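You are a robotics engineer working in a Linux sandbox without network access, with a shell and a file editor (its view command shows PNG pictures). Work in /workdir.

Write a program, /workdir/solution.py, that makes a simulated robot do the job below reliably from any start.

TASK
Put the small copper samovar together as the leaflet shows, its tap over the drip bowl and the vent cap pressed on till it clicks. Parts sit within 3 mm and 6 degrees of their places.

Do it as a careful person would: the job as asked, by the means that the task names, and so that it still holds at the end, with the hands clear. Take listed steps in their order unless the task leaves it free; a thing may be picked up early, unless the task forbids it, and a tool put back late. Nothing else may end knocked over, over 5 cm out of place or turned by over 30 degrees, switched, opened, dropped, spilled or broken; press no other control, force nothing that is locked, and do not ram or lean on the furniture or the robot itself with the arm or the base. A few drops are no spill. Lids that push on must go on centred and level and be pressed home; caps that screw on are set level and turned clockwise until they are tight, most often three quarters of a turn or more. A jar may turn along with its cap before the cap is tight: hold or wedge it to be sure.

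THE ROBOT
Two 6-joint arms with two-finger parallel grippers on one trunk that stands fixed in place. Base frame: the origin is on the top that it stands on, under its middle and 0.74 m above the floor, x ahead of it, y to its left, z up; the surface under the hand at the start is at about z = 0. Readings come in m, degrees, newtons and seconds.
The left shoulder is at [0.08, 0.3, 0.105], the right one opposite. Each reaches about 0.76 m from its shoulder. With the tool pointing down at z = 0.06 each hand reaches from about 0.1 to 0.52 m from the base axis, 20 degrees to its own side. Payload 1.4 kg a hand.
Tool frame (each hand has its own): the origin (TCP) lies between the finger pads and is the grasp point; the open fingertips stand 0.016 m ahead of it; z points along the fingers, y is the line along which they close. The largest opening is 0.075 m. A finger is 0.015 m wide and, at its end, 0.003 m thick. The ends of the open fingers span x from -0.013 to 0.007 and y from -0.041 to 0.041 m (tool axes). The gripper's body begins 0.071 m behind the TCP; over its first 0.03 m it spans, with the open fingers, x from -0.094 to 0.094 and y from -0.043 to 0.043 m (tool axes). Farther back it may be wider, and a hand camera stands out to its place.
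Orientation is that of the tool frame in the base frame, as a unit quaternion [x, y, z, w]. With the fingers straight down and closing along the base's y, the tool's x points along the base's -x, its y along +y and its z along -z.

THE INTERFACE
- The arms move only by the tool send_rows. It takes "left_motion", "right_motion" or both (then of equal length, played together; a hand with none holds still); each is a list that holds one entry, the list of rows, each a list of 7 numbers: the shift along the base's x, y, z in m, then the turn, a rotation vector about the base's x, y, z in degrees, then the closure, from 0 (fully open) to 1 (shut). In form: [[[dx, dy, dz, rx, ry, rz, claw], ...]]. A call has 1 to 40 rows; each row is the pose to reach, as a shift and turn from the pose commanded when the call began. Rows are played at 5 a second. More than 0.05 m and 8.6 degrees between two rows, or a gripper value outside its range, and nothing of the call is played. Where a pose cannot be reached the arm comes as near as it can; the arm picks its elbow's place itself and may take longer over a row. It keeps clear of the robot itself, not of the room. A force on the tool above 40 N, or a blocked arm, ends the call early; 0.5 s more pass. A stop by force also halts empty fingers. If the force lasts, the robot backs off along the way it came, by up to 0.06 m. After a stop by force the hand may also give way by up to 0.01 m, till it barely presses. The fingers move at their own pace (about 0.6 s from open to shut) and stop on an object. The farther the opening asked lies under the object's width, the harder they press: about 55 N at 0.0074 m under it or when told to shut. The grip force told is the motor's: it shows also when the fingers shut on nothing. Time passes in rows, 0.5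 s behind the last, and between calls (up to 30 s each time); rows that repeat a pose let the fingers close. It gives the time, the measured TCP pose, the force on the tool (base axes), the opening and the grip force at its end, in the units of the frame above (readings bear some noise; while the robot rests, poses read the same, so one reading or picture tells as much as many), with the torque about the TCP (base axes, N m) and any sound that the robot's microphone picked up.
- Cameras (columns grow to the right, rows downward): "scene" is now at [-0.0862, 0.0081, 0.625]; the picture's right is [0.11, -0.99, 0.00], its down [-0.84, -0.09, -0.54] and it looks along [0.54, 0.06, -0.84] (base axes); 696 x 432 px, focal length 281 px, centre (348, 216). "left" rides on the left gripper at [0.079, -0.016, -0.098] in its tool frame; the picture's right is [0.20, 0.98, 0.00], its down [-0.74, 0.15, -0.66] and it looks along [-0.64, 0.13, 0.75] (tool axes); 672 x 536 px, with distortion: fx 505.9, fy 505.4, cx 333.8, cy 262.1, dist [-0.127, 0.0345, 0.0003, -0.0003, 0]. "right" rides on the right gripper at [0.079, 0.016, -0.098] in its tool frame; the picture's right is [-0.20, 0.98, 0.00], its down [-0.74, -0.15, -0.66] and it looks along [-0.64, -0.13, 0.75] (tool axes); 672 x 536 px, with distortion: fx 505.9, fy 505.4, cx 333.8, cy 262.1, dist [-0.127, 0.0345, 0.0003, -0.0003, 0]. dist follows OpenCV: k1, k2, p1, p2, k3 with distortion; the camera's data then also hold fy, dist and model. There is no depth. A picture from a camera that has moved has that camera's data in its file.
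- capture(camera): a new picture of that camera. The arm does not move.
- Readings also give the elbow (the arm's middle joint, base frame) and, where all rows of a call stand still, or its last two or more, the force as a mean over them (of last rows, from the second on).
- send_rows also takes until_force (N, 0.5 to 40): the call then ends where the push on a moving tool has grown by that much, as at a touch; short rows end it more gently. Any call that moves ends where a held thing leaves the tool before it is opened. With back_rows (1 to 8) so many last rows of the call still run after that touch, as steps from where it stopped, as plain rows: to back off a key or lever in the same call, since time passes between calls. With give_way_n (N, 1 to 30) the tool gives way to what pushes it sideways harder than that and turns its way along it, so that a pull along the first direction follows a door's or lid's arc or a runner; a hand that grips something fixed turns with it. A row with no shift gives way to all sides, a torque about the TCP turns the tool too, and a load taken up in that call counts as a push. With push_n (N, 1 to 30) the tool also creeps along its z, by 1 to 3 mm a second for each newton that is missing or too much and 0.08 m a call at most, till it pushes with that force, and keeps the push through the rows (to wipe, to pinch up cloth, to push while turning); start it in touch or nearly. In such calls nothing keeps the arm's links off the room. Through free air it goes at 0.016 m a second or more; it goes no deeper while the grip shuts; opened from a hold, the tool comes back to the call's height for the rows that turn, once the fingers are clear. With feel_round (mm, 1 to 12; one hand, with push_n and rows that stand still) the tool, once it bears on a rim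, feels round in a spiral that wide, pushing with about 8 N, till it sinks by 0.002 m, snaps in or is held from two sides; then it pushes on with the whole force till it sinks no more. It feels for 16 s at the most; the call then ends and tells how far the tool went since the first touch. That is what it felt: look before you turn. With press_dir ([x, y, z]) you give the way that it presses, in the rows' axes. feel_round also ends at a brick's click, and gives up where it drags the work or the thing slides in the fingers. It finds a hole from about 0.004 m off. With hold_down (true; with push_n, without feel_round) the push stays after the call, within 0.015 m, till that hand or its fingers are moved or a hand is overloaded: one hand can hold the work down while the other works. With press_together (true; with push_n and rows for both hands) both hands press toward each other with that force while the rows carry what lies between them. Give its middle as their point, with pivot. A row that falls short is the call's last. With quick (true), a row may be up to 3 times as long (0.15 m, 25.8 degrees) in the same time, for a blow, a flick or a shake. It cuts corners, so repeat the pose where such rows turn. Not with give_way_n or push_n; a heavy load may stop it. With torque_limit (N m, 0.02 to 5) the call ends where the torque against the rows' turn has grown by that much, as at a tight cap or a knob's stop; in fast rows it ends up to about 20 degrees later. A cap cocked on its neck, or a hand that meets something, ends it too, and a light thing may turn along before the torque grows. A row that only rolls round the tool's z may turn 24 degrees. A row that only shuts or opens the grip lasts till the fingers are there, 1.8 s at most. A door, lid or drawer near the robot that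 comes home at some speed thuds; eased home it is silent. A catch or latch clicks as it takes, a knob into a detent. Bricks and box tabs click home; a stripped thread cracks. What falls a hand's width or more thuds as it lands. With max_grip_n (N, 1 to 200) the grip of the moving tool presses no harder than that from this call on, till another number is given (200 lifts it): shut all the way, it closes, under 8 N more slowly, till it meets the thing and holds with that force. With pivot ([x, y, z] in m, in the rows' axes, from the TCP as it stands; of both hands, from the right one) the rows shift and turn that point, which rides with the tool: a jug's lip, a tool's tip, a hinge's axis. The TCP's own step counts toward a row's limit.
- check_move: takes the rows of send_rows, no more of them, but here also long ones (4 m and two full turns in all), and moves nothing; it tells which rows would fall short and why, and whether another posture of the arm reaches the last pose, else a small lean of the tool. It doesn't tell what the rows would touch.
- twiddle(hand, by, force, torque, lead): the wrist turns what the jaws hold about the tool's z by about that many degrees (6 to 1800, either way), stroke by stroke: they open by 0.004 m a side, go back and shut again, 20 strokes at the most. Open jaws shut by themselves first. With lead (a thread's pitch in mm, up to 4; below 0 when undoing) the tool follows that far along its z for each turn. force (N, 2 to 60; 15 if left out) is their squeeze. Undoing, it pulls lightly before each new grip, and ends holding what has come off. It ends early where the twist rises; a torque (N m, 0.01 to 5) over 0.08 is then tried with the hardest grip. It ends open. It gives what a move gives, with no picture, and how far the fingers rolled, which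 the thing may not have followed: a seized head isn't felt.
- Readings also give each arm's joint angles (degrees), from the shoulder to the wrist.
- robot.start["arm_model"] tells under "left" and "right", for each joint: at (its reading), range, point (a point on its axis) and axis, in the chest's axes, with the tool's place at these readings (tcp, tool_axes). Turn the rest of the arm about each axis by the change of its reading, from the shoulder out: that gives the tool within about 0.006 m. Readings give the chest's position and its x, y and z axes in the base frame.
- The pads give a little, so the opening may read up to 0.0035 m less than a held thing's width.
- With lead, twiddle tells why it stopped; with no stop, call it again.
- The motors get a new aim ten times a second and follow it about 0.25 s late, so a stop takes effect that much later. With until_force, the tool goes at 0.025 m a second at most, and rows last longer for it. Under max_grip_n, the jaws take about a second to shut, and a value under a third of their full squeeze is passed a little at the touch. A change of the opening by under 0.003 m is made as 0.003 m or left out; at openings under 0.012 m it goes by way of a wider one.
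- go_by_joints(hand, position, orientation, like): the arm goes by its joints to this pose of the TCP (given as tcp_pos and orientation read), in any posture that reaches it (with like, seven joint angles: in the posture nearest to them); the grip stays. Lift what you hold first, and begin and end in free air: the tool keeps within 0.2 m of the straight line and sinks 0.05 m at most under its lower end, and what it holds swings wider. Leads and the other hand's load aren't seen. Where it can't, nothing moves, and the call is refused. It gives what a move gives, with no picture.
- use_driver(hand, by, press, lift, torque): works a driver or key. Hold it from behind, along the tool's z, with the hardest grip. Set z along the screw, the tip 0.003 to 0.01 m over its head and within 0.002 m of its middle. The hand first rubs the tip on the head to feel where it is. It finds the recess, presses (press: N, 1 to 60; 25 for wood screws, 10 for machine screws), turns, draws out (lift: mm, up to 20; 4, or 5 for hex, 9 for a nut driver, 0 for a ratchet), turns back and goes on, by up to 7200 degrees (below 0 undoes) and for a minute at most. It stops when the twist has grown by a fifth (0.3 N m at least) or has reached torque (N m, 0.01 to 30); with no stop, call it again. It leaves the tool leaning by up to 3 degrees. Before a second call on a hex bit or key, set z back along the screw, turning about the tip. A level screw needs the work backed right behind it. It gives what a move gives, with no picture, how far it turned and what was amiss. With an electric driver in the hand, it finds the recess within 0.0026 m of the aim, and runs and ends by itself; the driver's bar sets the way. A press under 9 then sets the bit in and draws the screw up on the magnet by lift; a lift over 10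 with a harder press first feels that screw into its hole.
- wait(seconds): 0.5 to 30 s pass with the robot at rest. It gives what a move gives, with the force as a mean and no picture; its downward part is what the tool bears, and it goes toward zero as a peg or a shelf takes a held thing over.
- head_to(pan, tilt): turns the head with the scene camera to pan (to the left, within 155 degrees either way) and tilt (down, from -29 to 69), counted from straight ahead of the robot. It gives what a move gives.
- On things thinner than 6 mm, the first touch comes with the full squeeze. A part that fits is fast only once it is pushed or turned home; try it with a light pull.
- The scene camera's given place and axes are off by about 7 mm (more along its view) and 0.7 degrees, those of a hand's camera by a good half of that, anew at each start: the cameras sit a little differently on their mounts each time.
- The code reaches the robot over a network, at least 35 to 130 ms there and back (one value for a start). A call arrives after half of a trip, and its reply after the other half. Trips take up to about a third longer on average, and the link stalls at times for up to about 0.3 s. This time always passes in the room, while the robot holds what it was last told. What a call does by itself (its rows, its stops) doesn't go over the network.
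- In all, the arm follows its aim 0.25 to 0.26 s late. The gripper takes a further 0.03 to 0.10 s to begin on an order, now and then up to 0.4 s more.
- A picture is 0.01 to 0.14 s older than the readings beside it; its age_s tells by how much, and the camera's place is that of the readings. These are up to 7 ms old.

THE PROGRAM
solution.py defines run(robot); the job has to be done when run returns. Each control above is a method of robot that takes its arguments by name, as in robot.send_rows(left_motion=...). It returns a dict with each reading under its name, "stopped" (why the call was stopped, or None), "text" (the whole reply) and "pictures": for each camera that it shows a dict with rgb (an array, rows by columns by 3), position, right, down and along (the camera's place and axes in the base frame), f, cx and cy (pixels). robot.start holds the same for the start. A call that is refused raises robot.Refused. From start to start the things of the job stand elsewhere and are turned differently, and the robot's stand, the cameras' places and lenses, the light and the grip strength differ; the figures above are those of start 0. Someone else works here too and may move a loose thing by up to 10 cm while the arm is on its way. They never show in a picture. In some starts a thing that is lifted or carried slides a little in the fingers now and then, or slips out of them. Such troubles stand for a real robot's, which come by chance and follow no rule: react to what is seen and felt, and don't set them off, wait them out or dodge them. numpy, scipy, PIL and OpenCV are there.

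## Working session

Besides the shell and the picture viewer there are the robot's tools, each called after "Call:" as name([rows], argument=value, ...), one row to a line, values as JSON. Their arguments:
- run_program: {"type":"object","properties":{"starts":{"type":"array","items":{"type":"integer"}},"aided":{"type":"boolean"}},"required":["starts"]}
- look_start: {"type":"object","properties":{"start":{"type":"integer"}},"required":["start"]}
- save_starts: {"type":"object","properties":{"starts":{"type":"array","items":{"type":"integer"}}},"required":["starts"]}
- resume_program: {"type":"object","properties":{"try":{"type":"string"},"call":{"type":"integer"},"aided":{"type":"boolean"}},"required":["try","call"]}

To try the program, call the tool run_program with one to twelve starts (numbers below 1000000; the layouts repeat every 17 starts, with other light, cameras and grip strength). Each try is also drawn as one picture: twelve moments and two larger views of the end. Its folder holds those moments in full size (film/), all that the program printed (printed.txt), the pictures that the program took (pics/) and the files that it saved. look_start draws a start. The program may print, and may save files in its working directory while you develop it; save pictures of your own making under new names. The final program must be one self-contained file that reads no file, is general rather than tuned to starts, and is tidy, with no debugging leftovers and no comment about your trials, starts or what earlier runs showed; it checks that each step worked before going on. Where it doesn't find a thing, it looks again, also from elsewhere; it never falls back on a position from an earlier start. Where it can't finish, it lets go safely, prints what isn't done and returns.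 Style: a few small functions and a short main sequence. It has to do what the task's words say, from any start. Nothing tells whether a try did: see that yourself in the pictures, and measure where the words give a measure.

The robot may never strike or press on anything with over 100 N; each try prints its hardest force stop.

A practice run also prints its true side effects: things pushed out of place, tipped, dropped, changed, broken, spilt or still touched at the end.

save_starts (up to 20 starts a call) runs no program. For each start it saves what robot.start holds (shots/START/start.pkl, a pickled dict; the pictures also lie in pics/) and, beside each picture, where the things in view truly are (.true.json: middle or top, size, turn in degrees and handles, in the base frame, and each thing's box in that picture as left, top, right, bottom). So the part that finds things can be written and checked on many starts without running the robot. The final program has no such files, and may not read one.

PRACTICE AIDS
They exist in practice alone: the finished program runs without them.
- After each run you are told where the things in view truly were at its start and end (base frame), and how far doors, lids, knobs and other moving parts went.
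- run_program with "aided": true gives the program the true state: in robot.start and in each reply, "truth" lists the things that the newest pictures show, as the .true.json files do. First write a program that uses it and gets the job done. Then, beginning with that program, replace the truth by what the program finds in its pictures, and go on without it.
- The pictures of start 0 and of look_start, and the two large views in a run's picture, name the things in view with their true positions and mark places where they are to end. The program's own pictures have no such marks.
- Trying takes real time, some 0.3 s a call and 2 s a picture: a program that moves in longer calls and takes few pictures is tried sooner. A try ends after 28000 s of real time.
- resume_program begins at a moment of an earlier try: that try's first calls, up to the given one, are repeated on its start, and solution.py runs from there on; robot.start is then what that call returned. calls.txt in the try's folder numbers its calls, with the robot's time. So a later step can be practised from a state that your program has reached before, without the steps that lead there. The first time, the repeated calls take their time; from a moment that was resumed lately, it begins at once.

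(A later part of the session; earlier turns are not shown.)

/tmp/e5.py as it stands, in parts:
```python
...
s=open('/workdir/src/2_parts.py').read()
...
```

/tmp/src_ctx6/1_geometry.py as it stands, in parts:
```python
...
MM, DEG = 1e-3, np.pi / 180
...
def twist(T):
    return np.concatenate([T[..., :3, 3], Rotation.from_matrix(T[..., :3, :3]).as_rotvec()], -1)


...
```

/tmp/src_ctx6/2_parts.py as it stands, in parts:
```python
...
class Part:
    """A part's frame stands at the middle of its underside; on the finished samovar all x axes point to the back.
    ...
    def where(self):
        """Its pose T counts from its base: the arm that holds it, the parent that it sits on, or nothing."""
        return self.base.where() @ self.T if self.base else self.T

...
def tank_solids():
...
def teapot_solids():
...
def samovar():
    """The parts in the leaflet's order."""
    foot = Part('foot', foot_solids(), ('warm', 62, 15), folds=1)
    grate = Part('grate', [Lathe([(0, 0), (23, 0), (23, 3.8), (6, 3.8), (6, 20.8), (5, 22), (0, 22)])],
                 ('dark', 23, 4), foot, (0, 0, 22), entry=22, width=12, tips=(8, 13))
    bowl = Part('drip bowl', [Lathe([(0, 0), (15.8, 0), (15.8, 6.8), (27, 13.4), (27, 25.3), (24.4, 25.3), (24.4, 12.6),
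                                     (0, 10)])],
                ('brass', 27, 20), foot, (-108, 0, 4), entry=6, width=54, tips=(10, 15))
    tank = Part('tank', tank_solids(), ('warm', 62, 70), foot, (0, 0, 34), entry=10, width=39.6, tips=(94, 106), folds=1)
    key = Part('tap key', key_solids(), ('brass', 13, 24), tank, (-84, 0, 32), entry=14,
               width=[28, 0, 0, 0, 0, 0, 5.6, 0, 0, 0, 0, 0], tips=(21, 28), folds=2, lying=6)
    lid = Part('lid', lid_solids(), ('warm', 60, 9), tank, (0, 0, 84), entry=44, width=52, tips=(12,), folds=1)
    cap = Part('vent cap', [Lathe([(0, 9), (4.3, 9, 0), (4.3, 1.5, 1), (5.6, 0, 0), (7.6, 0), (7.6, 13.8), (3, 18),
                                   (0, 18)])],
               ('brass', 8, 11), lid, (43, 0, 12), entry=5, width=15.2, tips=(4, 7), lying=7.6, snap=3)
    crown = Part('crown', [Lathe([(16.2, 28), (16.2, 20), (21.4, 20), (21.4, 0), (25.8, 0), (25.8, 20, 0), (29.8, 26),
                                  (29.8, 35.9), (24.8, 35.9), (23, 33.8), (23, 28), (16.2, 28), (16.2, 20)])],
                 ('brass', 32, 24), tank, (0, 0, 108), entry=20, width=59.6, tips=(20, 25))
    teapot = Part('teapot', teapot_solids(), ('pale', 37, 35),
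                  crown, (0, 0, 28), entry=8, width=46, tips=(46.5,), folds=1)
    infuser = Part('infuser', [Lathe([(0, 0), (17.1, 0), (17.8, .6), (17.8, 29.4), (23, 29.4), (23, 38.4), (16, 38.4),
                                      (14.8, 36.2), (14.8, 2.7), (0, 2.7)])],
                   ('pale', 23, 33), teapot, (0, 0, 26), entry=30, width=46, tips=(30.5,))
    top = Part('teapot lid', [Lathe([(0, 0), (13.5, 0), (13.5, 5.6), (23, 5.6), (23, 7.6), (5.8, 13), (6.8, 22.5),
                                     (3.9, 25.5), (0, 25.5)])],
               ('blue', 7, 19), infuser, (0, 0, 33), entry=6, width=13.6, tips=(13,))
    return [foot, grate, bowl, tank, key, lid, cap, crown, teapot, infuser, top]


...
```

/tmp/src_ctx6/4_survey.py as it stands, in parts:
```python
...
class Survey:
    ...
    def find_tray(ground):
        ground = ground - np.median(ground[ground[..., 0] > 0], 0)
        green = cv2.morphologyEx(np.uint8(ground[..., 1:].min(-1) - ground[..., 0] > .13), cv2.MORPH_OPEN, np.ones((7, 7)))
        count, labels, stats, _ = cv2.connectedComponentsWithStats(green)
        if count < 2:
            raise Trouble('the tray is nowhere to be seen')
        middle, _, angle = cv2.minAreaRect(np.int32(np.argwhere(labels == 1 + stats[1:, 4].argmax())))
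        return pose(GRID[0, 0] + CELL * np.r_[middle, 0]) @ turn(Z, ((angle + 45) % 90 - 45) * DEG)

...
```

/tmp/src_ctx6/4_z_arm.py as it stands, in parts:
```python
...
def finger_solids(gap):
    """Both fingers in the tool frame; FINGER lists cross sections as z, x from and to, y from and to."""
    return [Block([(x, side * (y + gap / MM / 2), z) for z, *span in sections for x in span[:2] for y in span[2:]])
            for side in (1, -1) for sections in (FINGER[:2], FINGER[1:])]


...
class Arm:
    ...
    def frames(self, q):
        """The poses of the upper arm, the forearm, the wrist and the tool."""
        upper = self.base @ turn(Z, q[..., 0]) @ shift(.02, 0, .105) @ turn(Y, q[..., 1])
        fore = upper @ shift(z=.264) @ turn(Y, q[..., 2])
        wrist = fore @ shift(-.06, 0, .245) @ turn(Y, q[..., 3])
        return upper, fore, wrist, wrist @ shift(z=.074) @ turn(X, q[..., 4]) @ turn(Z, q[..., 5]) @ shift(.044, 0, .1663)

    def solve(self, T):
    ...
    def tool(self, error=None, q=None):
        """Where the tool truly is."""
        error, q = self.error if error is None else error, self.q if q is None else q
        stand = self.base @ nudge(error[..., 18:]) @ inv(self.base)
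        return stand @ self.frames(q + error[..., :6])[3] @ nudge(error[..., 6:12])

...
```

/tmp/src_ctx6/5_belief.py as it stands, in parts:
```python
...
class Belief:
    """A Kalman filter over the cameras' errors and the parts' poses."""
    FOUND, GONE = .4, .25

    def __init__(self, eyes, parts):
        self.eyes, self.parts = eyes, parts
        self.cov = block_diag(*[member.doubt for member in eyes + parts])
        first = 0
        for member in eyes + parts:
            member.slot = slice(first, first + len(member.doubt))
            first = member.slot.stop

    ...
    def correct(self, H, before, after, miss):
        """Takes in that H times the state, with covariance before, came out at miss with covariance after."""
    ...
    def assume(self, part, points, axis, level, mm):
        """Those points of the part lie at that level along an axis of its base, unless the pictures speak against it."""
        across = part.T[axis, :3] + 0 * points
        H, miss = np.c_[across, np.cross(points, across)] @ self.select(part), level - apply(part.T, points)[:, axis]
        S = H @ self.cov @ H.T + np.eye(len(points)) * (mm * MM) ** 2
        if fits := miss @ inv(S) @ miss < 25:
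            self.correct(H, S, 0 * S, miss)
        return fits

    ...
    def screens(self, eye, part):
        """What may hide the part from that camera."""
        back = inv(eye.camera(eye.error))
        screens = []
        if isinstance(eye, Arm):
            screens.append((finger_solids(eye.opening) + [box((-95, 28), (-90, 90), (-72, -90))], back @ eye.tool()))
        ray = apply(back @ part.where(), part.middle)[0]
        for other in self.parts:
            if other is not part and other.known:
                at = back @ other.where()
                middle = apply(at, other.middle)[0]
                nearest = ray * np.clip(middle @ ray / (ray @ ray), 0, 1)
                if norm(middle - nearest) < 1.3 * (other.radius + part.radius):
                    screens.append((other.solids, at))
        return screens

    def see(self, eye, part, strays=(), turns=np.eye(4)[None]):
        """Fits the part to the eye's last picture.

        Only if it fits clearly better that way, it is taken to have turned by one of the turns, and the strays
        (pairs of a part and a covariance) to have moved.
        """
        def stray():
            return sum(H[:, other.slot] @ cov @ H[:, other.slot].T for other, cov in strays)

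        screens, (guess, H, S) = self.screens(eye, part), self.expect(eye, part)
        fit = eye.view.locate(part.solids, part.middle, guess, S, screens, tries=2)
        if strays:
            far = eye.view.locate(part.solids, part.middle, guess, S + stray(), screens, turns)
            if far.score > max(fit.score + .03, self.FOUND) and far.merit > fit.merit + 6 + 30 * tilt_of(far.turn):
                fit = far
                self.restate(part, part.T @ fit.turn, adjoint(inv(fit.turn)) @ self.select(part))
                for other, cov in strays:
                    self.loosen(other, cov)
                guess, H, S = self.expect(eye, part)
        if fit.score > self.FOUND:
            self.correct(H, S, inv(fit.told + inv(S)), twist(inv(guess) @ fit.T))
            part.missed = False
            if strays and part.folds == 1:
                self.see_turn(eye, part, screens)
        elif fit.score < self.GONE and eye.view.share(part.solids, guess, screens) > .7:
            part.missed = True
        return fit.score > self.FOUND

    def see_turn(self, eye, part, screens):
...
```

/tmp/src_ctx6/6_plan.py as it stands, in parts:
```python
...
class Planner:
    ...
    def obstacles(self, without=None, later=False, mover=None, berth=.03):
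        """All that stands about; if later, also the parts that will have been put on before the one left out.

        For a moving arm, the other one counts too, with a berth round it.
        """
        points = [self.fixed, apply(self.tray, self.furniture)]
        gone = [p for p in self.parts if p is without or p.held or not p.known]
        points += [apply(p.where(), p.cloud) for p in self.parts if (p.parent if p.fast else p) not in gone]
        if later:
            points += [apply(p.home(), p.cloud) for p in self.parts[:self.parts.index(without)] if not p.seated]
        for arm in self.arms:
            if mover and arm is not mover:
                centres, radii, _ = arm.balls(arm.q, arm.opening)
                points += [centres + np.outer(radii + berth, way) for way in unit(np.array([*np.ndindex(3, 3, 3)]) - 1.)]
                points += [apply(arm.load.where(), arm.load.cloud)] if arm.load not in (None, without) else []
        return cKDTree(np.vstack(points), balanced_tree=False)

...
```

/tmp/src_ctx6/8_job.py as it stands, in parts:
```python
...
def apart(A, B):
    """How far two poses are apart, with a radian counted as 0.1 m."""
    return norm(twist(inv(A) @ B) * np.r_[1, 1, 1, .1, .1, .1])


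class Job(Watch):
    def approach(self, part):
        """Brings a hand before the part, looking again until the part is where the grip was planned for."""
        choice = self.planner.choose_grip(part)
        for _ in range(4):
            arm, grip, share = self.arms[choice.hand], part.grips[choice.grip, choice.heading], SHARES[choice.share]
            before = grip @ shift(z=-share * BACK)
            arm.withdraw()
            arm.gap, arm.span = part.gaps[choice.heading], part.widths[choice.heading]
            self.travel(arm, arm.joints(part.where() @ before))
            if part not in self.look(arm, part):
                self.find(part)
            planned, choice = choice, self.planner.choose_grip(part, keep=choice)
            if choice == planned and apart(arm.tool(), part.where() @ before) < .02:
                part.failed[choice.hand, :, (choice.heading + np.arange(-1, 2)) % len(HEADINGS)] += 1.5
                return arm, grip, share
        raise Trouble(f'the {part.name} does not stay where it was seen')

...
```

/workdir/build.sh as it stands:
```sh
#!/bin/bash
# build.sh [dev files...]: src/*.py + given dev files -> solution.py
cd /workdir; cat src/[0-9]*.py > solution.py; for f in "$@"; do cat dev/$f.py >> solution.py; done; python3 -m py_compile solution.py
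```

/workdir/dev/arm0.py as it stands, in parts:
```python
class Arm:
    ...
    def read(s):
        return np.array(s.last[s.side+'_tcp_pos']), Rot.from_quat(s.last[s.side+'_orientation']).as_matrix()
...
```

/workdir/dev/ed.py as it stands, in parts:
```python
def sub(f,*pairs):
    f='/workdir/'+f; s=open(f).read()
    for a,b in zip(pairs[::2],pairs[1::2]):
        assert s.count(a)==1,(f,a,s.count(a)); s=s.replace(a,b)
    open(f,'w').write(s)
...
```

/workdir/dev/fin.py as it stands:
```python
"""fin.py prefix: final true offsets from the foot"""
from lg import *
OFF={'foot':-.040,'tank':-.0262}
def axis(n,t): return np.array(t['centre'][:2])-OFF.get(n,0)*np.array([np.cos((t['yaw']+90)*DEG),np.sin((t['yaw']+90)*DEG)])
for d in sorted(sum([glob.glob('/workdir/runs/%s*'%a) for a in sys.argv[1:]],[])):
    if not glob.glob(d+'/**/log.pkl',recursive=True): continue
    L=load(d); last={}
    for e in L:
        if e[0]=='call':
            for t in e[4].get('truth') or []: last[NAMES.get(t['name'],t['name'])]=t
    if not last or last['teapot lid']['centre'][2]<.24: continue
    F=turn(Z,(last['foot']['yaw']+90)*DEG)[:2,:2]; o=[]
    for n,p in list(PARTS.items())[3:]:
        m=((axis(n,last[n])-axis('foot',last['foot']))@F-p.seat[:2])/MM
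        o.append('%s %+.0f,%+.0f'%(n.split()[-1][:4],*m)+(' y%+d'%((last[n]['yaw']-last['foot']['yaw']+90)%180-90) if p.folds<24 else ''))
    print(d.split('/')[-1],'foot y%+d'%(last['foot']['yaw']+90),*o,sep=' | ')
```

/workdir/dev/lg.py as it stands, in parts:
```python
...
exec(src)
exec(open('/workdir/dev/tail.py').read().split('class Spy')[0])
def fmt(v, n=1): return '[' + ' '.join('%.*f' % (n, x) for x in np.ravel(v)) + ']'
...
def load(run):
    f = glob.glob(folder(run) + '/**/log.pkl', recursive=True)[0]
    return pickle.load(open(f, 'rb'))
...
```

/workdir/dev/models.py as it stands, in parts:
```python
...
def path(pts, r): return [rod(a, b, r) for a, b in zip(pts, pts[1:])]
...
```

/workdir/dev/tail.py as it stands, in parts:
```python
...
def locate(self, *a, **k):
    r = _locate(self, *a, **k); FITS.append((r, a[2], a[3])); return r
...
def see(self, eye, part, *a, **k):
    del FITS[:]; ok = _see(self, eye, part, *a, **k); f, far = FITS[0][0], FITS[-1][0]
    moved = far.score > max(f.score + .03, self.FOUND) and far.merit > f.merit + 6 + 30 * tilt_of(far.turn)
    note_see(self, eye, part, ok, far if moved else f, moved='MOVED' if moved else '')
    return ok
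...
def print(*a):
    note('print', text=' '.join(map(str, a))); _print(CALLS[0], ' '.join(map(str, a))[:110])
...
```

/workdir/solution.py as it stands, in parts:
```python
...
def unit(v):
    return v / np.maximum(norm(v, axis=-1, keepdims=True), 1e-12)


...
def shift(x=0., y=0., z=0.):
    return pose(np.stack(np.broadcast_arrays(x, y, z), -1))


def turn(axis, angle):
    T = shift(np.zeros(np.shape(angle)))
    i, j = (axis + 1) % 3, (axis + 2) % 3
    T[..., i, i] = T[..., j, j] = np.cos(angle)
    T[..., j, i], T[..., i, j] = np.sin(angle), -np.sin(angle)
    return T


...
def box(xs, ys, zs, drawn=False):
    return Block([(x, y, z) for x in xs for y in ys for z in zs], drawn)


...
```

View /tmp/o.png

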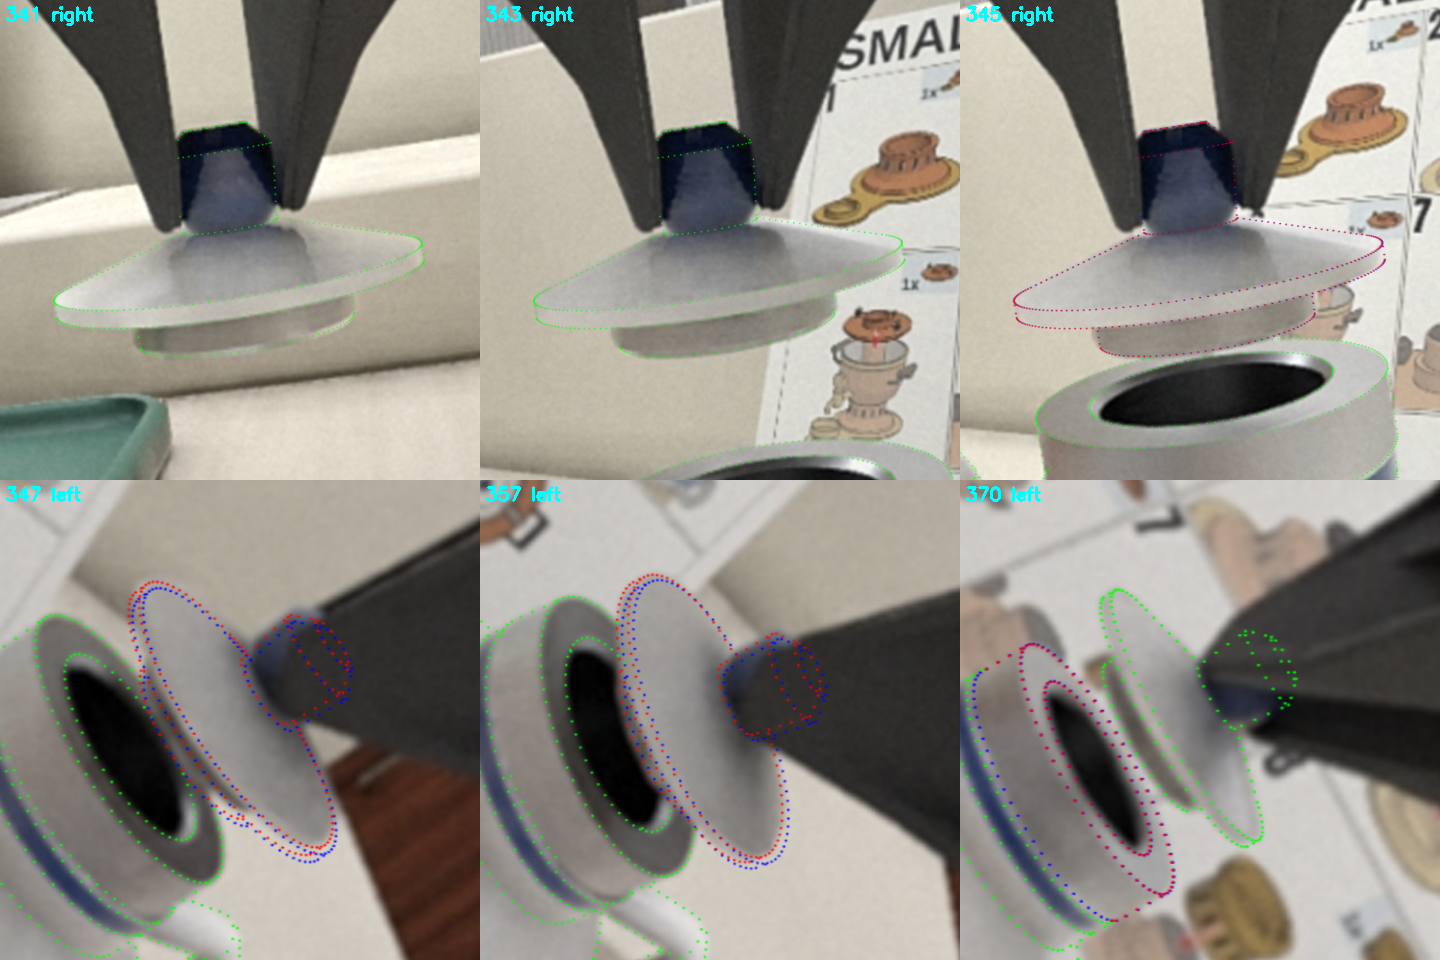

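```bash
cd /workdir; export OMP_NUM_THREADS=1; python3 dev/fin.py 025 026 | cut -c1-170; cat > dev/hs.py <<'EOF'
"""held-part scores"""
from lg import *
from collections import defaultdict
S=defaultdict(list)
for d in sorted(sum([glob.glob('/workdir/runs/%s*'%a) for a in sys.argv[1:]],[])):
    if not glob.glob(d+'/**/log.pkl',recursive=True): continue
    L=load(d); holder=None
    for e in L:
        if e[0]!='note': continue
        if e[2]=='>take': holder=e[3]['part']
        if e[2]=='see' and e[3]['held']:
            n=e[3]; own=n['eye']==holder; sc=[s[0] for s in n['scores']]
            S[n['part'],own].append(max(sc))
            if max(sc)<.45 or n['moved']: print(d[-11:],e[1],n['part'],own,fmt(sc,2),n['moved'],fmt(twist(inv(n['guess'])@n['fit'][2])[:3]/MM), 'ok' if n['ok'] else 'FAIL')
for k,v in sorted(S.items()): print(k,len(v),fmt(np.percentile(v,[0,5,25,50]),2))
EOF
python3 dev/hs.py 025 026 027
```

```text
025_start40 | foot y+0 | tank +0,+1 y+0 | key +0,+1 y-1 | lid +1,-1 y-1 | cap +1,-1 | crow +0,+1 | teap +0,+1 y-2 | infu +0,+2 | lid +0,+1
025_start41 | foot y+0 | tank -1,+0 y+0 | key +0,+0 y+1 | lid +1,+0 y-1 | cap +1,-1 | crow -1,+0 | teap -2,+0 y+0 | infu -3,+1 | lid -3,+1
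025_start46 | foot y+0 | tank +0,+0 y+1 | key +1,-1 y+0 | lid +2,+0 y+0 | cap +2,+0 | crow +0,-1 | teap +0,-2 y+0 | infu +0,-2 | lid +0,-2
025_start53 | foot y+0 | tank +0,+0 y+1 | key +0,+0 y-3 | lid +1,+1 y+0 | cap +1,+2 | crow +1,+0 | teap +1,-1 y+0 | infu +2,+0 | lid +3,+1
025_start67 | foot y+0 | tank +0,+0 y+0 | key +1,+0 y+0 | lid +2,+0 y+0 | cap +2,+0 | crow +1,+1 | teap +1,+1 y-1 | infu +0,+1 | lid +0,+2
026_start52 | foot y+0 | tank +0,+0 y+0 | key +0,+0 y+1 | lid +1,+0 y-1 | cap +1,-1 | crow +0,-1 | teap +1,-2 y-1 | infu +1,-1 | lid +1,-1
026_start56 | foot y+0 | tank +0,+0 y+0 | key +1,-1 y+0 | lid +2,+0 y-1 | cap +2,-1 | crow +0,+0 | teap +1,+0 y+0 | infu +1,+1 | lid +1,+1
026_start61 | foot y+0 | tank +0,+0 y+0 | key +0,-1 y-1 | lid +1,+0 y-1 | cap +1,-1 | crow -1,+0 | teap +0,+0 y-1 | infu +1,+0 | lid +1,+1
026_start64 | foot y+0 | tank +0,+0 y+1 | key +1,-1 y-1 | lid +1,-1 y-1 | cap +1,-1 | crow +0,+0 | teap +0,+1 y-2 | infu +0,+1 | lid +0,+1
026_start66 | foot y+0 | tank +0,+1 y-1 | key +1,+2 y-1 | lid +2,+0 y-1 | cap +2,+0 | crow +0,+1 | teap +0,+1 y+0 | infu +0,+0 | lid +0,+0
025_start41 120 tank True [0.27 0.67] MOVED [3.8 1.0 -1.7] ok
025_start41 300 teapot True [0.27 0.49] MOVED [0.5 0.3 -2.5] ok
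025_start67 489 teapot lid True [0.41 0.41]  [0.3 0.2 -0.1] ok
025_start67 491 teapot lid True [0.43 0.43]  [0.1 0.1 -0.1] ok
026_start54 378 teapot True [0.57 0.66] MOVED [0.4 -0.2 -0.7] ok
026_start66 482 teapot lid True [0.42 0.42]  [-0.1 0.3 -0.0] ok
027_start55 118 tank True [0.23 0.65] MOVED [0.7 -1.1 -3.4] ok
027_start55 343 teapot lid True [0.41 0.42]  [0.2 0.0 -0.0] ok
027_start55 345 teapot lid True [0.40 0.40]  [0.2 0.1 -0.0] FAIL
027_start55 347 teapot lid False [0.22 0.30]  [1.1 -0.2 0.0] FAIL
027_start55 349 teapot lid False [0.24 0.32]  [0.6 -0.0 -0.0] FAIL
027_start55 353 teapot lid True [0.42 0.42]  [0.2 0.1 -0.0] ok
027_start55 355 teapot lid True [0.39 0.39]  [0.0 -0.0 -0.0] FAIL
027_start55 357 teapot lid False [0.38 0.39]  [1.3 -0.2 -0.7] FAIL
027_start55 359 teapot lid False [0.38 0.41]  [0.8 0.1 0.0] FAIL
027_start55 363 teapot lid True [0.44 0.44]  [0.2 0.1 -0.0] ok
027_start55 365 teapot lid True [0.39 0.38]  [-0.2 0.0 -0.0] FAIL
027_start55 368 teapot lid False [0.40 0.41]  [1.3 -0.4 -0.6] FAIL
027_start55 370 teapot lid False [0.41 0.44]  [0.7 0.3 0.2] ok
027_start59 201 lid True [0.39 0.76] MOVED [-0.2 -0.4 -1.0] ok
027_start59 304 teapot True [0.11 0.53] MOVED [-1.5 1.4 -4.0] ok
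027_start60 251 vent cap True [0.45 0.44]  [0.5 0.1 -0.2] ok
027_start60 380 teapot lid True [0.44 0.43]  [-0.2 -0.9 -0.1] ok
027_start65 152 tank True [0.03 0.10]  [0.4 0.2 0.1] FAIL
027_start65 171 tank True [0.19 0.64] MOVED [1.9 -1.0 -4.1] ok
('crown', True) 51 [0.65 0.67 0.70 0.72]
('drip bowl', True) 54 [0.61 0.65 0.68 0.70]
('grate', True) 56 [0.63 0.66 0.69 0.70]
('infuser', True) 57 [0.47 0.50 0.56 0.61]
('lid', True) 54 [0.61 0.63 0.68 0.70]
('tank', False) 17 [0.53 0.53 0.55 0.57]
('tank', True) 61 [0.10 0.62 0.64 0.65]
('tap key', True) 60 [0.47 0.51 0.58 0.60]
('teapot', False) 1 [0.51 0.51 0.51 0.51]
('teapot', True) 69 [0.48 0.49 0.51 0.53]
('teapot lid', False) 6 [0.30 0.31 0.34 0.40]
('teapot lid', True) 61 [0.39 0.41 0.49 0.54]
('vent cap', True) 64 [0.45 0.53 0.59 0.65]
```

```bash
cd /workdir; export OMP_NUM_THREADS=1; python3 - <<'EOF'
import sys; sys.path.insert(0,'dev')
from ed import *
sub('src/5_belief.py',
'''    FOUND, GONE = .4, .25
''','''    FOUND, HELD, GONE = .4, .33, .25
''',
'''        screens = []
        if isinstance(eye, Arm):
            screens.append((finger_solids(eye.opening) + [box((-95, 28), (-90, 90), (-72, -90))], back @ eye.tool()))
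''','''        screens = [(finger_solids(arm.opening) + [box((-95, 28), (-90, 90), (-72, -90))], back @ arm.tool())
                   for arm in {eye, part.base} if isinstance(arm, Arm)]
''',
'''        (pairs of a part and a covariance) to have moved.
''','''        (pairs of a part and a covariance) to have moved. For a part that the fingers feel, a fainter outline will do.
''',
'''        fit = eye.view.locate(part.solids, part.middle, guess, S, screens, tries=2)
        if strays:
''','''        enough = self.HELD if part.held else self.FOUND
        fit = eye.view.locate(part.solids, part.middle, guess, S, screens, tries=2)
        if strays:
''',
'far.score > max(fit.score + .03, self.FOUND)','far.score > max(fit.score + .03, enough)',
'''        if fit.score > self.FOUND:
            self.correct(H, S, inv(fit.told + inv(S)), twist(inv(guess) @ fit.T))
            part.missed''','''        if fit.score > enough:
            self.correct(H, S, inv(fit.told + inv(S)), twist(inv(guess) @ fit.T))
            part.missed''',
'        return fit.score > self.FOUND\n','        return fit.score > enough\n',
'"""Those points of the part lie at that level along an axis of its base, unless the pictures speak against it."""',
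'"""Those points of the part lie at that level along an axis of its base, unless the pictures deny it."""')
sub('src/8_job.py',
'''            if choice == planned and apart(arm.tool(), part.where() @ before) < .02:
''','''            if choice != planned:
                part.failed[planned[1:]] += 2
            elif apart(arm.tool(), part.where() @ before) < .02:
''')
sub('src/2_parts.py',
'''    tank = Part('tank', tank_solids(), ('warm', 62, 70), foot, (0, 0, 34), entry=10, width=39.6, tips=(94, 106), folds=1)
''','''    tank = Part('tank', tank_solids(), ('warm', 62, 70), foot, (0, 0, 34), entry=10, width=39.6, tips=(94, 106),
                folds=1)
''',
'''    teapot = Part('teapot', teapot_solids(), ('pale', 37, 35),
                  crown, (0, 0, 28), entry=8, width=46, tips=(46.5,), folds=1)
''','''    teapot = Part('teapot', teapot_solids(), ('pale', 37, 35), crown, (0, 0, 28), entry=8, width=46, tips=(46.5,),
                  folds=1)
''')
sub('src/4_survey.py',
'''        green = cv2.morphologyEx(np.uint8(ground[..., 1:].min(-1) - ground[..., 0] > .13), cv2.MORPH_OPEN, np.ones((7, 7)))
''','''        green = np.uint8(ground[..., 1:].min(-1) - ground[..., 0] > .13)
        green = cv2.morphologyEx(green, cv2.MORPH_OPEN, np.ones((7, 7)))
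''')
sub('src/4_z_arm.py',
'''        return upper, fore, wrist, wrist @ shift(z=.074) @ turn(X, q[..., 4]) @ turn(Z, q[..., 5]) @ shift(.044, 0, .1663)
''','''        tool = wrist @ shift(z=.074) @ turn(X, q[..., 4]) @ turn(Z, q[..., 5]) @ shift(.044, 0, .1663)
        return upper, fore, wrist, tool
''')
sub('src/6_plan.py',
'''                points += [centres + np.outer(radii + berth, way) for way in unit(np.array([*np.ndindex(3, 3, 3)]) - 1.)]
''','''                ways = unit(np.array([*product((-1., 0., 1.), repeat=3)]))
                points += [centres + np.outer(radii + berth, way) for way in ways]
''')
sub('dev/tail.py','far.score > max(f.score + .03, self.FOUND)','far.score > max(f.score + .03, self.HELD if part.held else self.FOUND)')
EOF
./build.sh; awk 'length > 120 {print FILENAME": "FNR": "length}' solution.py
cat > dev/unused.py <<'EOF'
import ast, re, collections
s=open('/workdir/solution.py').read(); t=ast.parse(s)
words=collections.Counter(n.id for n in ast.walk(t) if isinstance(n,ast.Name) and isinstance(n.ctx,ast.Load))
attrs=collections.Counter(n.attr for n in ast.walk(t) if isinstance(n,ast.Attribute) and isinstance(n.ctx,ast.Load))
for n in ast.walk(t):
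    if isinstance(n,(ast.FunctionDef,ast.ClassDef)) and not words[n.name] and not attrs[n.name] and not n.name.startswith('__'): print('unused def',n.name)
    if isinstance(n,(ast.Import,ast.ImportFrom)):
        for a in n.names:
            if not words[(a.asname or a.name)]: print('unused import',a.name)
    if isinstance(n,ast.Attribute) and isinstance(n.ctx,ast.Store) and not attrs[n.attr]: print('unused attr',n.attr,n.lineno)
    if isinstance(n,ast.FunctionDef):
        loads={m.id for m in ast.walk(n) if isinstance(m,ast.Name) and isinstance(m.ctx,ast.Load)}
        for m in ast.walk(n):
            if isinstance(m,ast.Name) and isinstance(m.ctx,ast.Store) and m.id not in loads and m.id!='_': print('unused local',n.name,m.id)
        for a in n.args.args:
            if a.arg not in loads and a.arg!='self': print('unused arg',n.name,a.arg)
        if n.end_lineno-n.lineno>26: print('long',n.name,n.end_lineno-n.lineno)
for n in t.body:
    if isinstance(n,ast.Assign):
        for m in ast.walk(n.targets[0]):
            if isinstance(m,ast.Name) and not words[m.id]: print('unused const',m.id)
EOF
python3 dev/unused.py; cat dev/plansim.py | head -80
```

```text
long samovar 27
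long see 27
long route 31
from lg import *
import json,time
class R: pass
def make(s):
    r=R(); r.start=pickle.load(open(f'/workdir/shots/{s}/start.pkl','rb')); job=Job(r); TR={}
    for cam in ('left','right','scene'):
        for t in json.load(open(f'/workdir/shots/{s}/pics/000_{cam}.true.json'))['things']: TR[NAMES.get(t['name'],t['name'])]=t
    job.planner.tray=pose(np.r_[TR['green tray']['centre'][:2],0])
    for p in job.parts:
        if p.name in TR:
            T=true_pose(TR[p.name]); T[2,3]=job.planner.floor(T[:,3]); p.T=T if p.folds<24 else pose(T[:3,3])
    if s==16: job.parts[6].T=shift(.571,-.073)@job.parts[6].sides[0]
    for a in job.arms: a.q=job.parking(a); a.reading=a.tool()
    return job
def seat(p): p.snap=0; h=p.home(); p.base=p.parent; p.T=inv(p.parent.where())@h
def move(job,p):
    pl=job.planner
    c4=pl.choose_grip(p); c=c4[1:]; sh=SHARES[c4[0]]; a=job.arms[c[0]]; g=p.grips[c[1:]]; a.gap=a.opening=p.gaps[c[2]]; a.span=p.widths[c[2]]
    cost=pl.rate_pick(p)[c4]
    for o in job.arms:
        if o is not a and abs(o.q-job.parking(o)).max()>.01: pl.route(o,job.parking(o)); o.q=job.parking(o)
    v1=len(pl.route(a,a.joints(p.T@g@shift(z=-BACK*sh))))
    a.q=a.joints(shift(z=pl.rise(p,p.T,sh))@p.T@g); p.T=inv(g); p.base=a; a.load=p; a.gap=a.opening=a.span
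    h,sp=pl.choose_place(p,False); goal=sp if h is None else p.home()@h
    v2=len(pl.route(a,a.joints(shift(z=pl.rise(p,goal))@goal@g)))
    a.q=a.joints(goal@g@shift(z=-BACK)); p.T=goal; p.base=a.load=None; a.gap=a.opening=p.gaps[c[2]]
    if sp is None: seat(p)
    return '%s%d%s%s%s%s'%('LR'[c[0]],(c[1]%22*10-80 if len(p.sides) else c[1]%12*10-40),'^'*(c[1]//(22 if len(p.sides) else 12)),'e'*int(a.span>p.widths[6]),'s'*int(sh<1),'(%.1f)'%cost if cost>2.5 else '')
if __name__=='__main__':
  for s in map(int,sys.argv[1].split(',')):
    job=make(s); pl=job.planner; out=[]; t0=time.time()
    for p in job.parts[1:]:
        if p.T is None: seat(p); out.append(p.name[:5]+':?'); continue
        txt=p.name.split()[-1]+':'
        try:
            if p.name=='tank':
                for o in job.parts[4:]:
                    if o.T is not None and pl.in_the_way(o,p): out.append('[%s %s]'%(o.name,move(job,o)))
            for n in range(5):
                txt+=move(job,p)
                if p.seated: break
        except Trouble as e:
            txt+=' FAIL(%s)'%e; seat(p)
            for a in job.arms: a.load=None; a.q=job.parking(a)
        out.append(txt)
    print(s,' '.join(out),'%.0fs'%(time.time()-t0),flush=True)
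```

```bash
cd /workdir; cp -r src /tmp/src_ctx8; tail -20 solution.py
```

```text
                    self.let_go(arm, False)
        with suppress(Trouble):
            self.park()


def run(robot):
    job = Job(robot)
    try:
        job.get_ready()
        for _ in range(3 * len(job.parts)):
            if job.undone():
                job.put_on(job.undone()[0])
                if not job.undone():
                    job.look_over()
                job.audit()
    except Trouble as trouble:
        print(f'Stopped: {trouble}.')
    job.finish()
    left = ', '.join(part.name for part in job.undone())
    print(f'Not in place: {left}.' if left else 'The samovar is put together.')
```

Call:
run_program(starts=[1003,1004])

```text
start 1003: the program ran to its end; ended at 954 s after 566 calls; force stops 0; side effects: none; picture: runs/028_start1003/film.png
truly, at the start (base frame, m): iron grate middle [0.125, 0.156, 0.012], turned -170.0 degrees; brass drip bowl middle [0.17, 0.35, 0.013], turned -144.0 degrees; copper samovar tank middle [0.47, 0.3, 0.07], turned 164.0 degrees; brass tap key middle [0.551, -0.093, 0.022], turned -71.0 degrees; copper samovar lid middle [0.46, -0.03, 0.02], turned -90.0 degrees; brass crown middle [0.508, -0.168, 0.024], turned -12.0 degrees; small white teapot middle [0.449, -0.284, 0.028], turned 157.0 degrees; steel tea infuser middle [0.314, 0.384, 0.026], turned -93.0 degrees; small teapot lid middle [0.149, 0.01, 0.013], turned -65.0 degrees; brass vent cap middle [0.185, 0.246, 0.009], turned -155.0 degrees; samovar foot middle [0.36, 0.11, 0.028], turned -90.0 degrees; green tray middle [0.38, 0.11, 0.01], turned -90.0 degrees; samovar leaflet middle [0.705, 0.136, 0.193], turned -90.0 degrees
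truly, at the end (base frame, m): brass drip bowl middle [0.291, 0.11, 0.024], turned 156.0 degrees; copper samovar tank middle [0.374, 0.11, 0.104], turned -90.0 degrees; brass tap key middle [0.316, 0.109, 0.094], turned -90.0 degrees; copper samovar lid middle [0.401, 0.109, 0.138], turned -90.0 degrees; brass crown middle [0.399, 0.109, 0.166], turned 3.0 degrees; small white teapot middle [0.399, 0.109, 0.204], turned -90.0 degrees; steel tea infuser middle [0.398, 0.11, 0.222], turned -153.0 degrees; small teapot lid middle [0.399, 0.11, 0.248], turned -20.0 degrees
Trying again: the drip bowl does not sit on its place.
The samovar is put together.

start 1004: the program ran to its end; ended at 711 s after 404 calls; force stops 0; side effects: none; picture: runs/028_start1004/film.png
truly, at the start (base frame, m): iron grate middle [0.264, 0.155, 0.018], turned 70.0 degrees; brass drip bowl middle [0.251, 0.243, 0.019], turned 138.0 degrees; copper samovar tank middle [0.432, 0.193, 0.07], turned 81.0 degrees; brass tap key middle [0.141, 0.135, 0.022], turned 115.0 degrees; copper samovar lid middle [0.46, -0.13, 0.02], turned -90.0 degrees; brass crown middle [0.506, -0.248, 0.024], turned 109.0 degrees; small white teapot middle [0.375, -0.27, 0.034], turned -90.0 degrees; steel tea infuser middle [0.149, 0.054, 0.02], turned 139.0 degrees; small teapot lid middle [0.198, -0.107, 0.016], turned -43.0 degrees; brass vent cap middle [0.365, -0.139, 0.015], turned -121.0 degrees; samovar foot middle [0.36, 0.01, 0.028], turned -90.0 degrees; green tray middle [0.38, 0.01, 0.01], turned -90.0 degrees; samovar leaflet middle [0.702, 0.021, 0.193], turned -89.0 degrees
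truly, at the end (base frame, m): brass drip bowl middle [0.291, 0.011, 0.024], turned 78.0 degrees; copper samovar tank middle [0.374, 0.01, 0.104], turned -89.0 degrees; brass tap key middle [0.317, 0.009, 0.094], turned 92.0 degrees; copper samovar lid middle [0.402, 0.01, 0.138], turned -89.0 degrees; brass crown middle [0.4, 0.01, 0.166], turned 154.0 degrees; small white teapot middle [0.4, 0.009, 0.204], turned -89.0 degrees; steel tea infuser middle [0.401, 0.01, 0.222], turned 110.0 degrees; small teapot lid middle [0.401, 0.009, 0.248], turned 4.0 degrees; brass vent cap middle [0.445, 0.01, 0.143], turned -154.0 degrees
The samovar is put together.
```

View /workdir/runs/028_start1003/film.png

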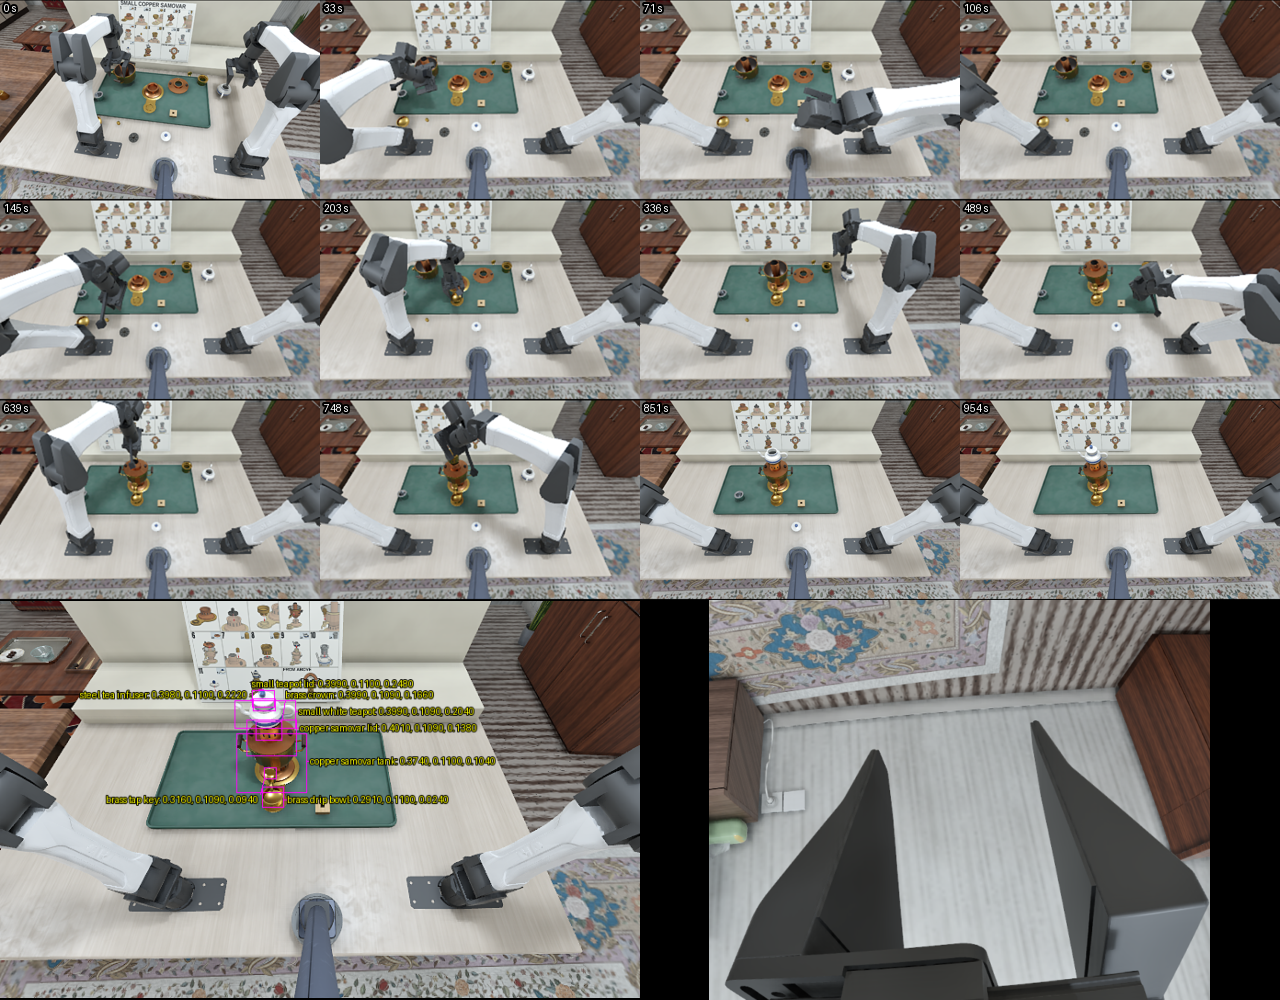

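```bash
cd /workdir; head -5 runs/028_start1003/calls.txt | cut -c1-200; ls runs/028_start1003 runs/028_start1003/pics | head -30; grep -i -E "snap|thud|heard" runs/028_start100*/calls.txt | head
```

```text
1 5.2 s send_rows
2 6.1 s send_rows
3 6.2 s capture
4 11.1 s send_rows
5 12.0 s send_rows
runs/028_start1003:
calls.txt
film
film.png
pics
printed.txt
solution.py

runs/028_start1003/pics:
000_left.json
000_left.png
000_right.json
000_right.png
000_scene.json
000_scene.png
004_left.json
004_left.png
008_right.json
008_right.png
010_scene.json
010_scene.png
013_left.json
013_left.png
016_left.json
016_left.png
020_left.json
020_left.png
023_left.json
023_left.png
026_left.json
```

```bash
cd /workdir; ls runs/028_start1003/pics/*.png | xargs -n1 basename | tr '\n' ' '; cat dev/mont.py
```

```text
000_left.png 000_right.png 000_scene.png 004_left.png 008_right.png 010_scene.png 013_left.png 016_left.png 020_left.png 023_left.png 026_left.png 033_right.png 037_right.png 041_right.png 044_right.png 048_right.png 052_scene.png 056_left.png 063_right.png 066_right.png 068_right.png 071_right.png 075_scene.png 079_left.png 081_left.png 087_left.png 089_left.png 092_left.png 105_left.png 108_left.png 110_left.png 116_left.png 118_left.png 120_left.png 129_left.png 131_left.png 134_left.png 136_left.png 142_left.png 143_left.png 145_left.png 157_left.png 161_left.png 163_left.png 168_left.png 173_left.png 175_left.png 179_right.png 195_left.png 201_right.png 203_right.png 210_right.png 213_right.png 215_right.png 225_right.png 228_right.png 230_right.png 235_right.png 237_right.png 239_right.png 258_right.png 261_right.png 263_right.png 269_right.png 271_right.png 274_right.png 280_right.png 285_left.png 288_left.png 293_left.png 295_left.png 297_left.png 305_left.png 307_left.png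 309_left.png 329_left.png 331_left.png 333_left.png 335_left.png 353_left.png 354_left.png 356_left.png 372_left.png 373_left.png 375_left.png 390_left.png 391_left.png 393_left.png 409_left.png 411_left.png 413_left.png 415_left.png 435_left.png 436_left.png 438_left.png 457_left.png 458_left.png 460_left.png 479_right.png 481_right.png 488_right.png 491_right.png 493_right.png 505_right.png 507_right.png 509_right.png 515_right.png 518_right.png 521_right.png 531_right.png 533_right.png 537_left.png 539_left.png 541_left.png 547_right.png 549_right.png 552_scene.png 554_left.png 556_left.png 558_left.png 563_left.png 565_left.png 567_left.png 584_left.png 587_left.png 589_left.png 594_left.png 596_left.png 598_left.png 605_left.png 607_left.png 609_left.png 614_right.png 617_right.png import cv2,sys,numpy as np
# mont.py out cols scale [r] files...
out,cols,scale=sys.argv[1],int(sys.argv[2]),float(sys.argv[3]); fs=sys.argv[4:]
rot=fs[0]=='r'
if rot: fs=fs[1:]
ims=[]
for f in fs:
    im=cv2.imread(f)
    if rot and 'scene' not in f: im=im[::-1,::-1].copy()
    im=cv2.resize(im,None,fx=scale,fy=scale,interpolation=cv2.INTER_AREA if scale<1 else cv2.INTER_CUBIC)
    cv2.putText(im,f.split('/')[-1][:-4],(3,14),0,.5,(0,0,255),1); ims.append(im)
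H=max(i.shape[0] for i in ims);W=max(i.shape[1] for i in ims)
rows=(len(ims)+cols-1)//cols
M=np.zeros((rows*H,cols*W,3),np.uint8)
for k,i in enumerate(ims): M[k//cols*H:k//cols*H+i.shape[0],k%cols*W:k%cols*W+i.shape[1]]=i
cv2.imwrite(out,M)
```

```bash
cd /workdir/runs/028_start1003/pics; python3 /workdir/dev/mont.py /tmp/o.png 6 .36 r 108_left.png 110_left.png 116_left.png 118_left.png 120_left.png 129_left.png 131_left.png 134_left.png 136_left.png 142_left.png 143_left.png 145_left.png 157_left.png 161_left.png 305_left.png 307_left.png 309_left.png 329_left.png 331_left.png 333_left.png 335_left.png 353_left.png 354_left.png 356_left.png 372_left.png 375_left.png 390_left.png 393_left.png 409_left.png 411_left.png 415_left.png 435_left.png 438_left.png 457_left.png 460_left.png 609_left.png
```

```text
(no output)
```

View /tmp/o.png

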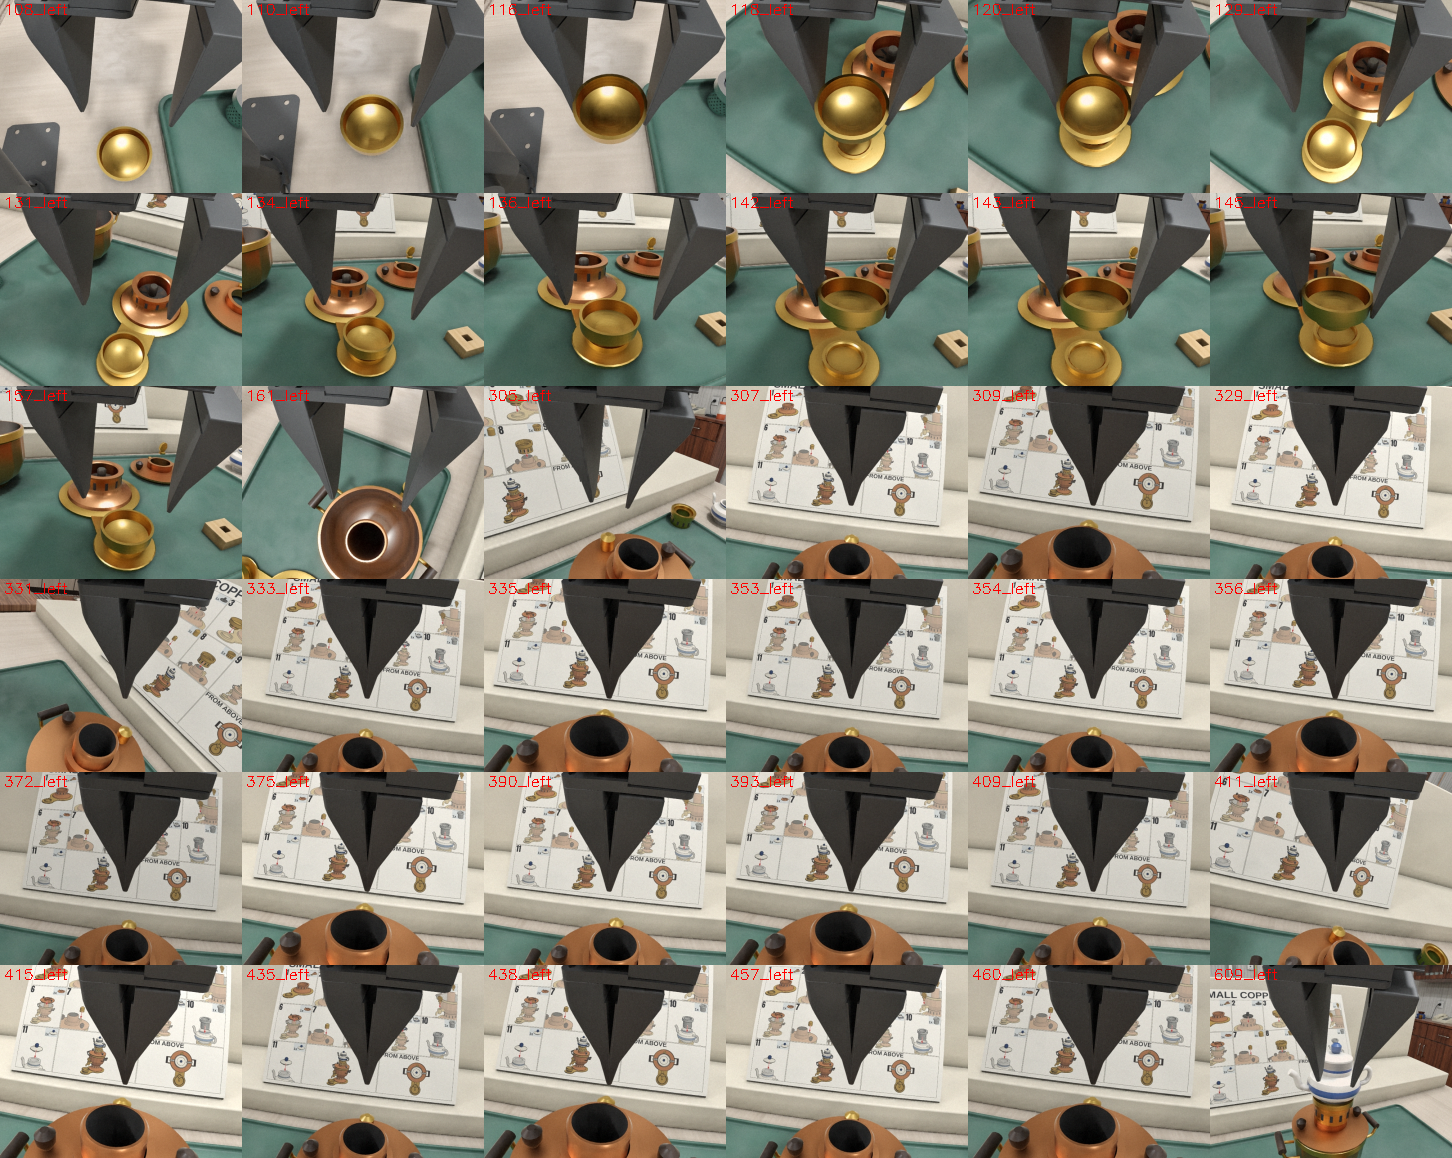

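```bash
cd /workdir; ./build.sh tail; ls dev; cat dev/pr.py
```

```text
aided.py
arm0.py
ba.py
base0.py
best.py
bias.py
cal.pkl
cal0.py
cal1.py
cal2.py
col.py
crop.py
d1.py
d2.py
d3.py
d4.py
d5.py
d6.py
d7.py
d8.py
data.py
ed.py
f0.py
f1.py
f2.py
fin.py
fl.py
flex.py
flex2.py
furn.py
geo.py
hs.py
hv.py
kin.py
lg.py
match.py
models.py
mont.py
moves.py
mv.py
near.py
o1
o2
obs0.pkl
obs_11.pkl
obs_14.pkl
obs_6.pkl
ov.py
peek.py
pl.py
plansim.py
poses_bowl.pkl
poses_cap.pkl
poses_crown.pkl
poses_foot.pkl
poses_grate.pkl
poses_infuser.pkl
poses_key.pkl
poses_lid.pkl
poses_pot.pkl
poses_tank.pkl
poses_top.pkl
pr.py
probe.py
rep.py
replay.py
sf.sh
shape_bowl.json
shape_cap.json
shape_crown.json
shape_finger.json
shape_foot.json
shape_grate.json
shape_infuser.json
shape_key.json
shape_lid.json
shape_pot.json
shape_tank.json
shape_top.json
shapefit.py
shapes.json
shapes.py
sl.py
st.py
stiff.py
sv.py
t1.py
tail.py
unused.py
yw.py
from lg import *
for d in sorted(sum([glob.glob('/workdir/runs/%s*'%a) for a in sys.argv[1:]],[])):
    if not glob.glob(d+'/**/log.pkl',recursive=True): continue
    L=load(d); on=False; rows=[]; cap=None
    for e in L:
        if e[0]=='note' and e[2]=='>press': on=True; rows=[]; top=None; done=False
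        if not on: continue
        if e[0]=='call' and e[4].get('heard'): rows.append(e[4]['heard'].upper())
        if e[0]=='call' and e[2]=='capture' and os.environ.get('V'): rows.append('{%s}'%' '.join('%s%d'%(NAMES[t['name']][:4],t['tilt']) for t in e[4].get('truth',[]) if NAMES.get(t['name']) in ('foot','tank','lid','vent cap')))
        if e[0]=='note' and e[2]=='see' and e[3]['part']=='vent cap': top=apply(e[3]['where'],np.array([0,0,.018]))[0]
        if e[0]=='note' and e[2]=='play' and top is not None:
            t=e[3]['tool']; m=(apply(t,np.array([.004,0,.013]))[0]-top)/MM
            if m[2]<5 and not done: rows.append('%.1f/%.0f'%(-m[2],e[3]['force'][2])+(fmt(m[:2],0) if os.environ.get('V') else '')); last=t
            if 'SNAP' in rows: done=True
        if e[0]=='note' and e[2]=='>verify': on=False; print(d.split('/')[-1],e[1],'pitch %.0f head %.0f'%(180-tilt_of(last)/DEG,np.arctan2(last[1,2],last[0,2])/DEG),*rows)
```

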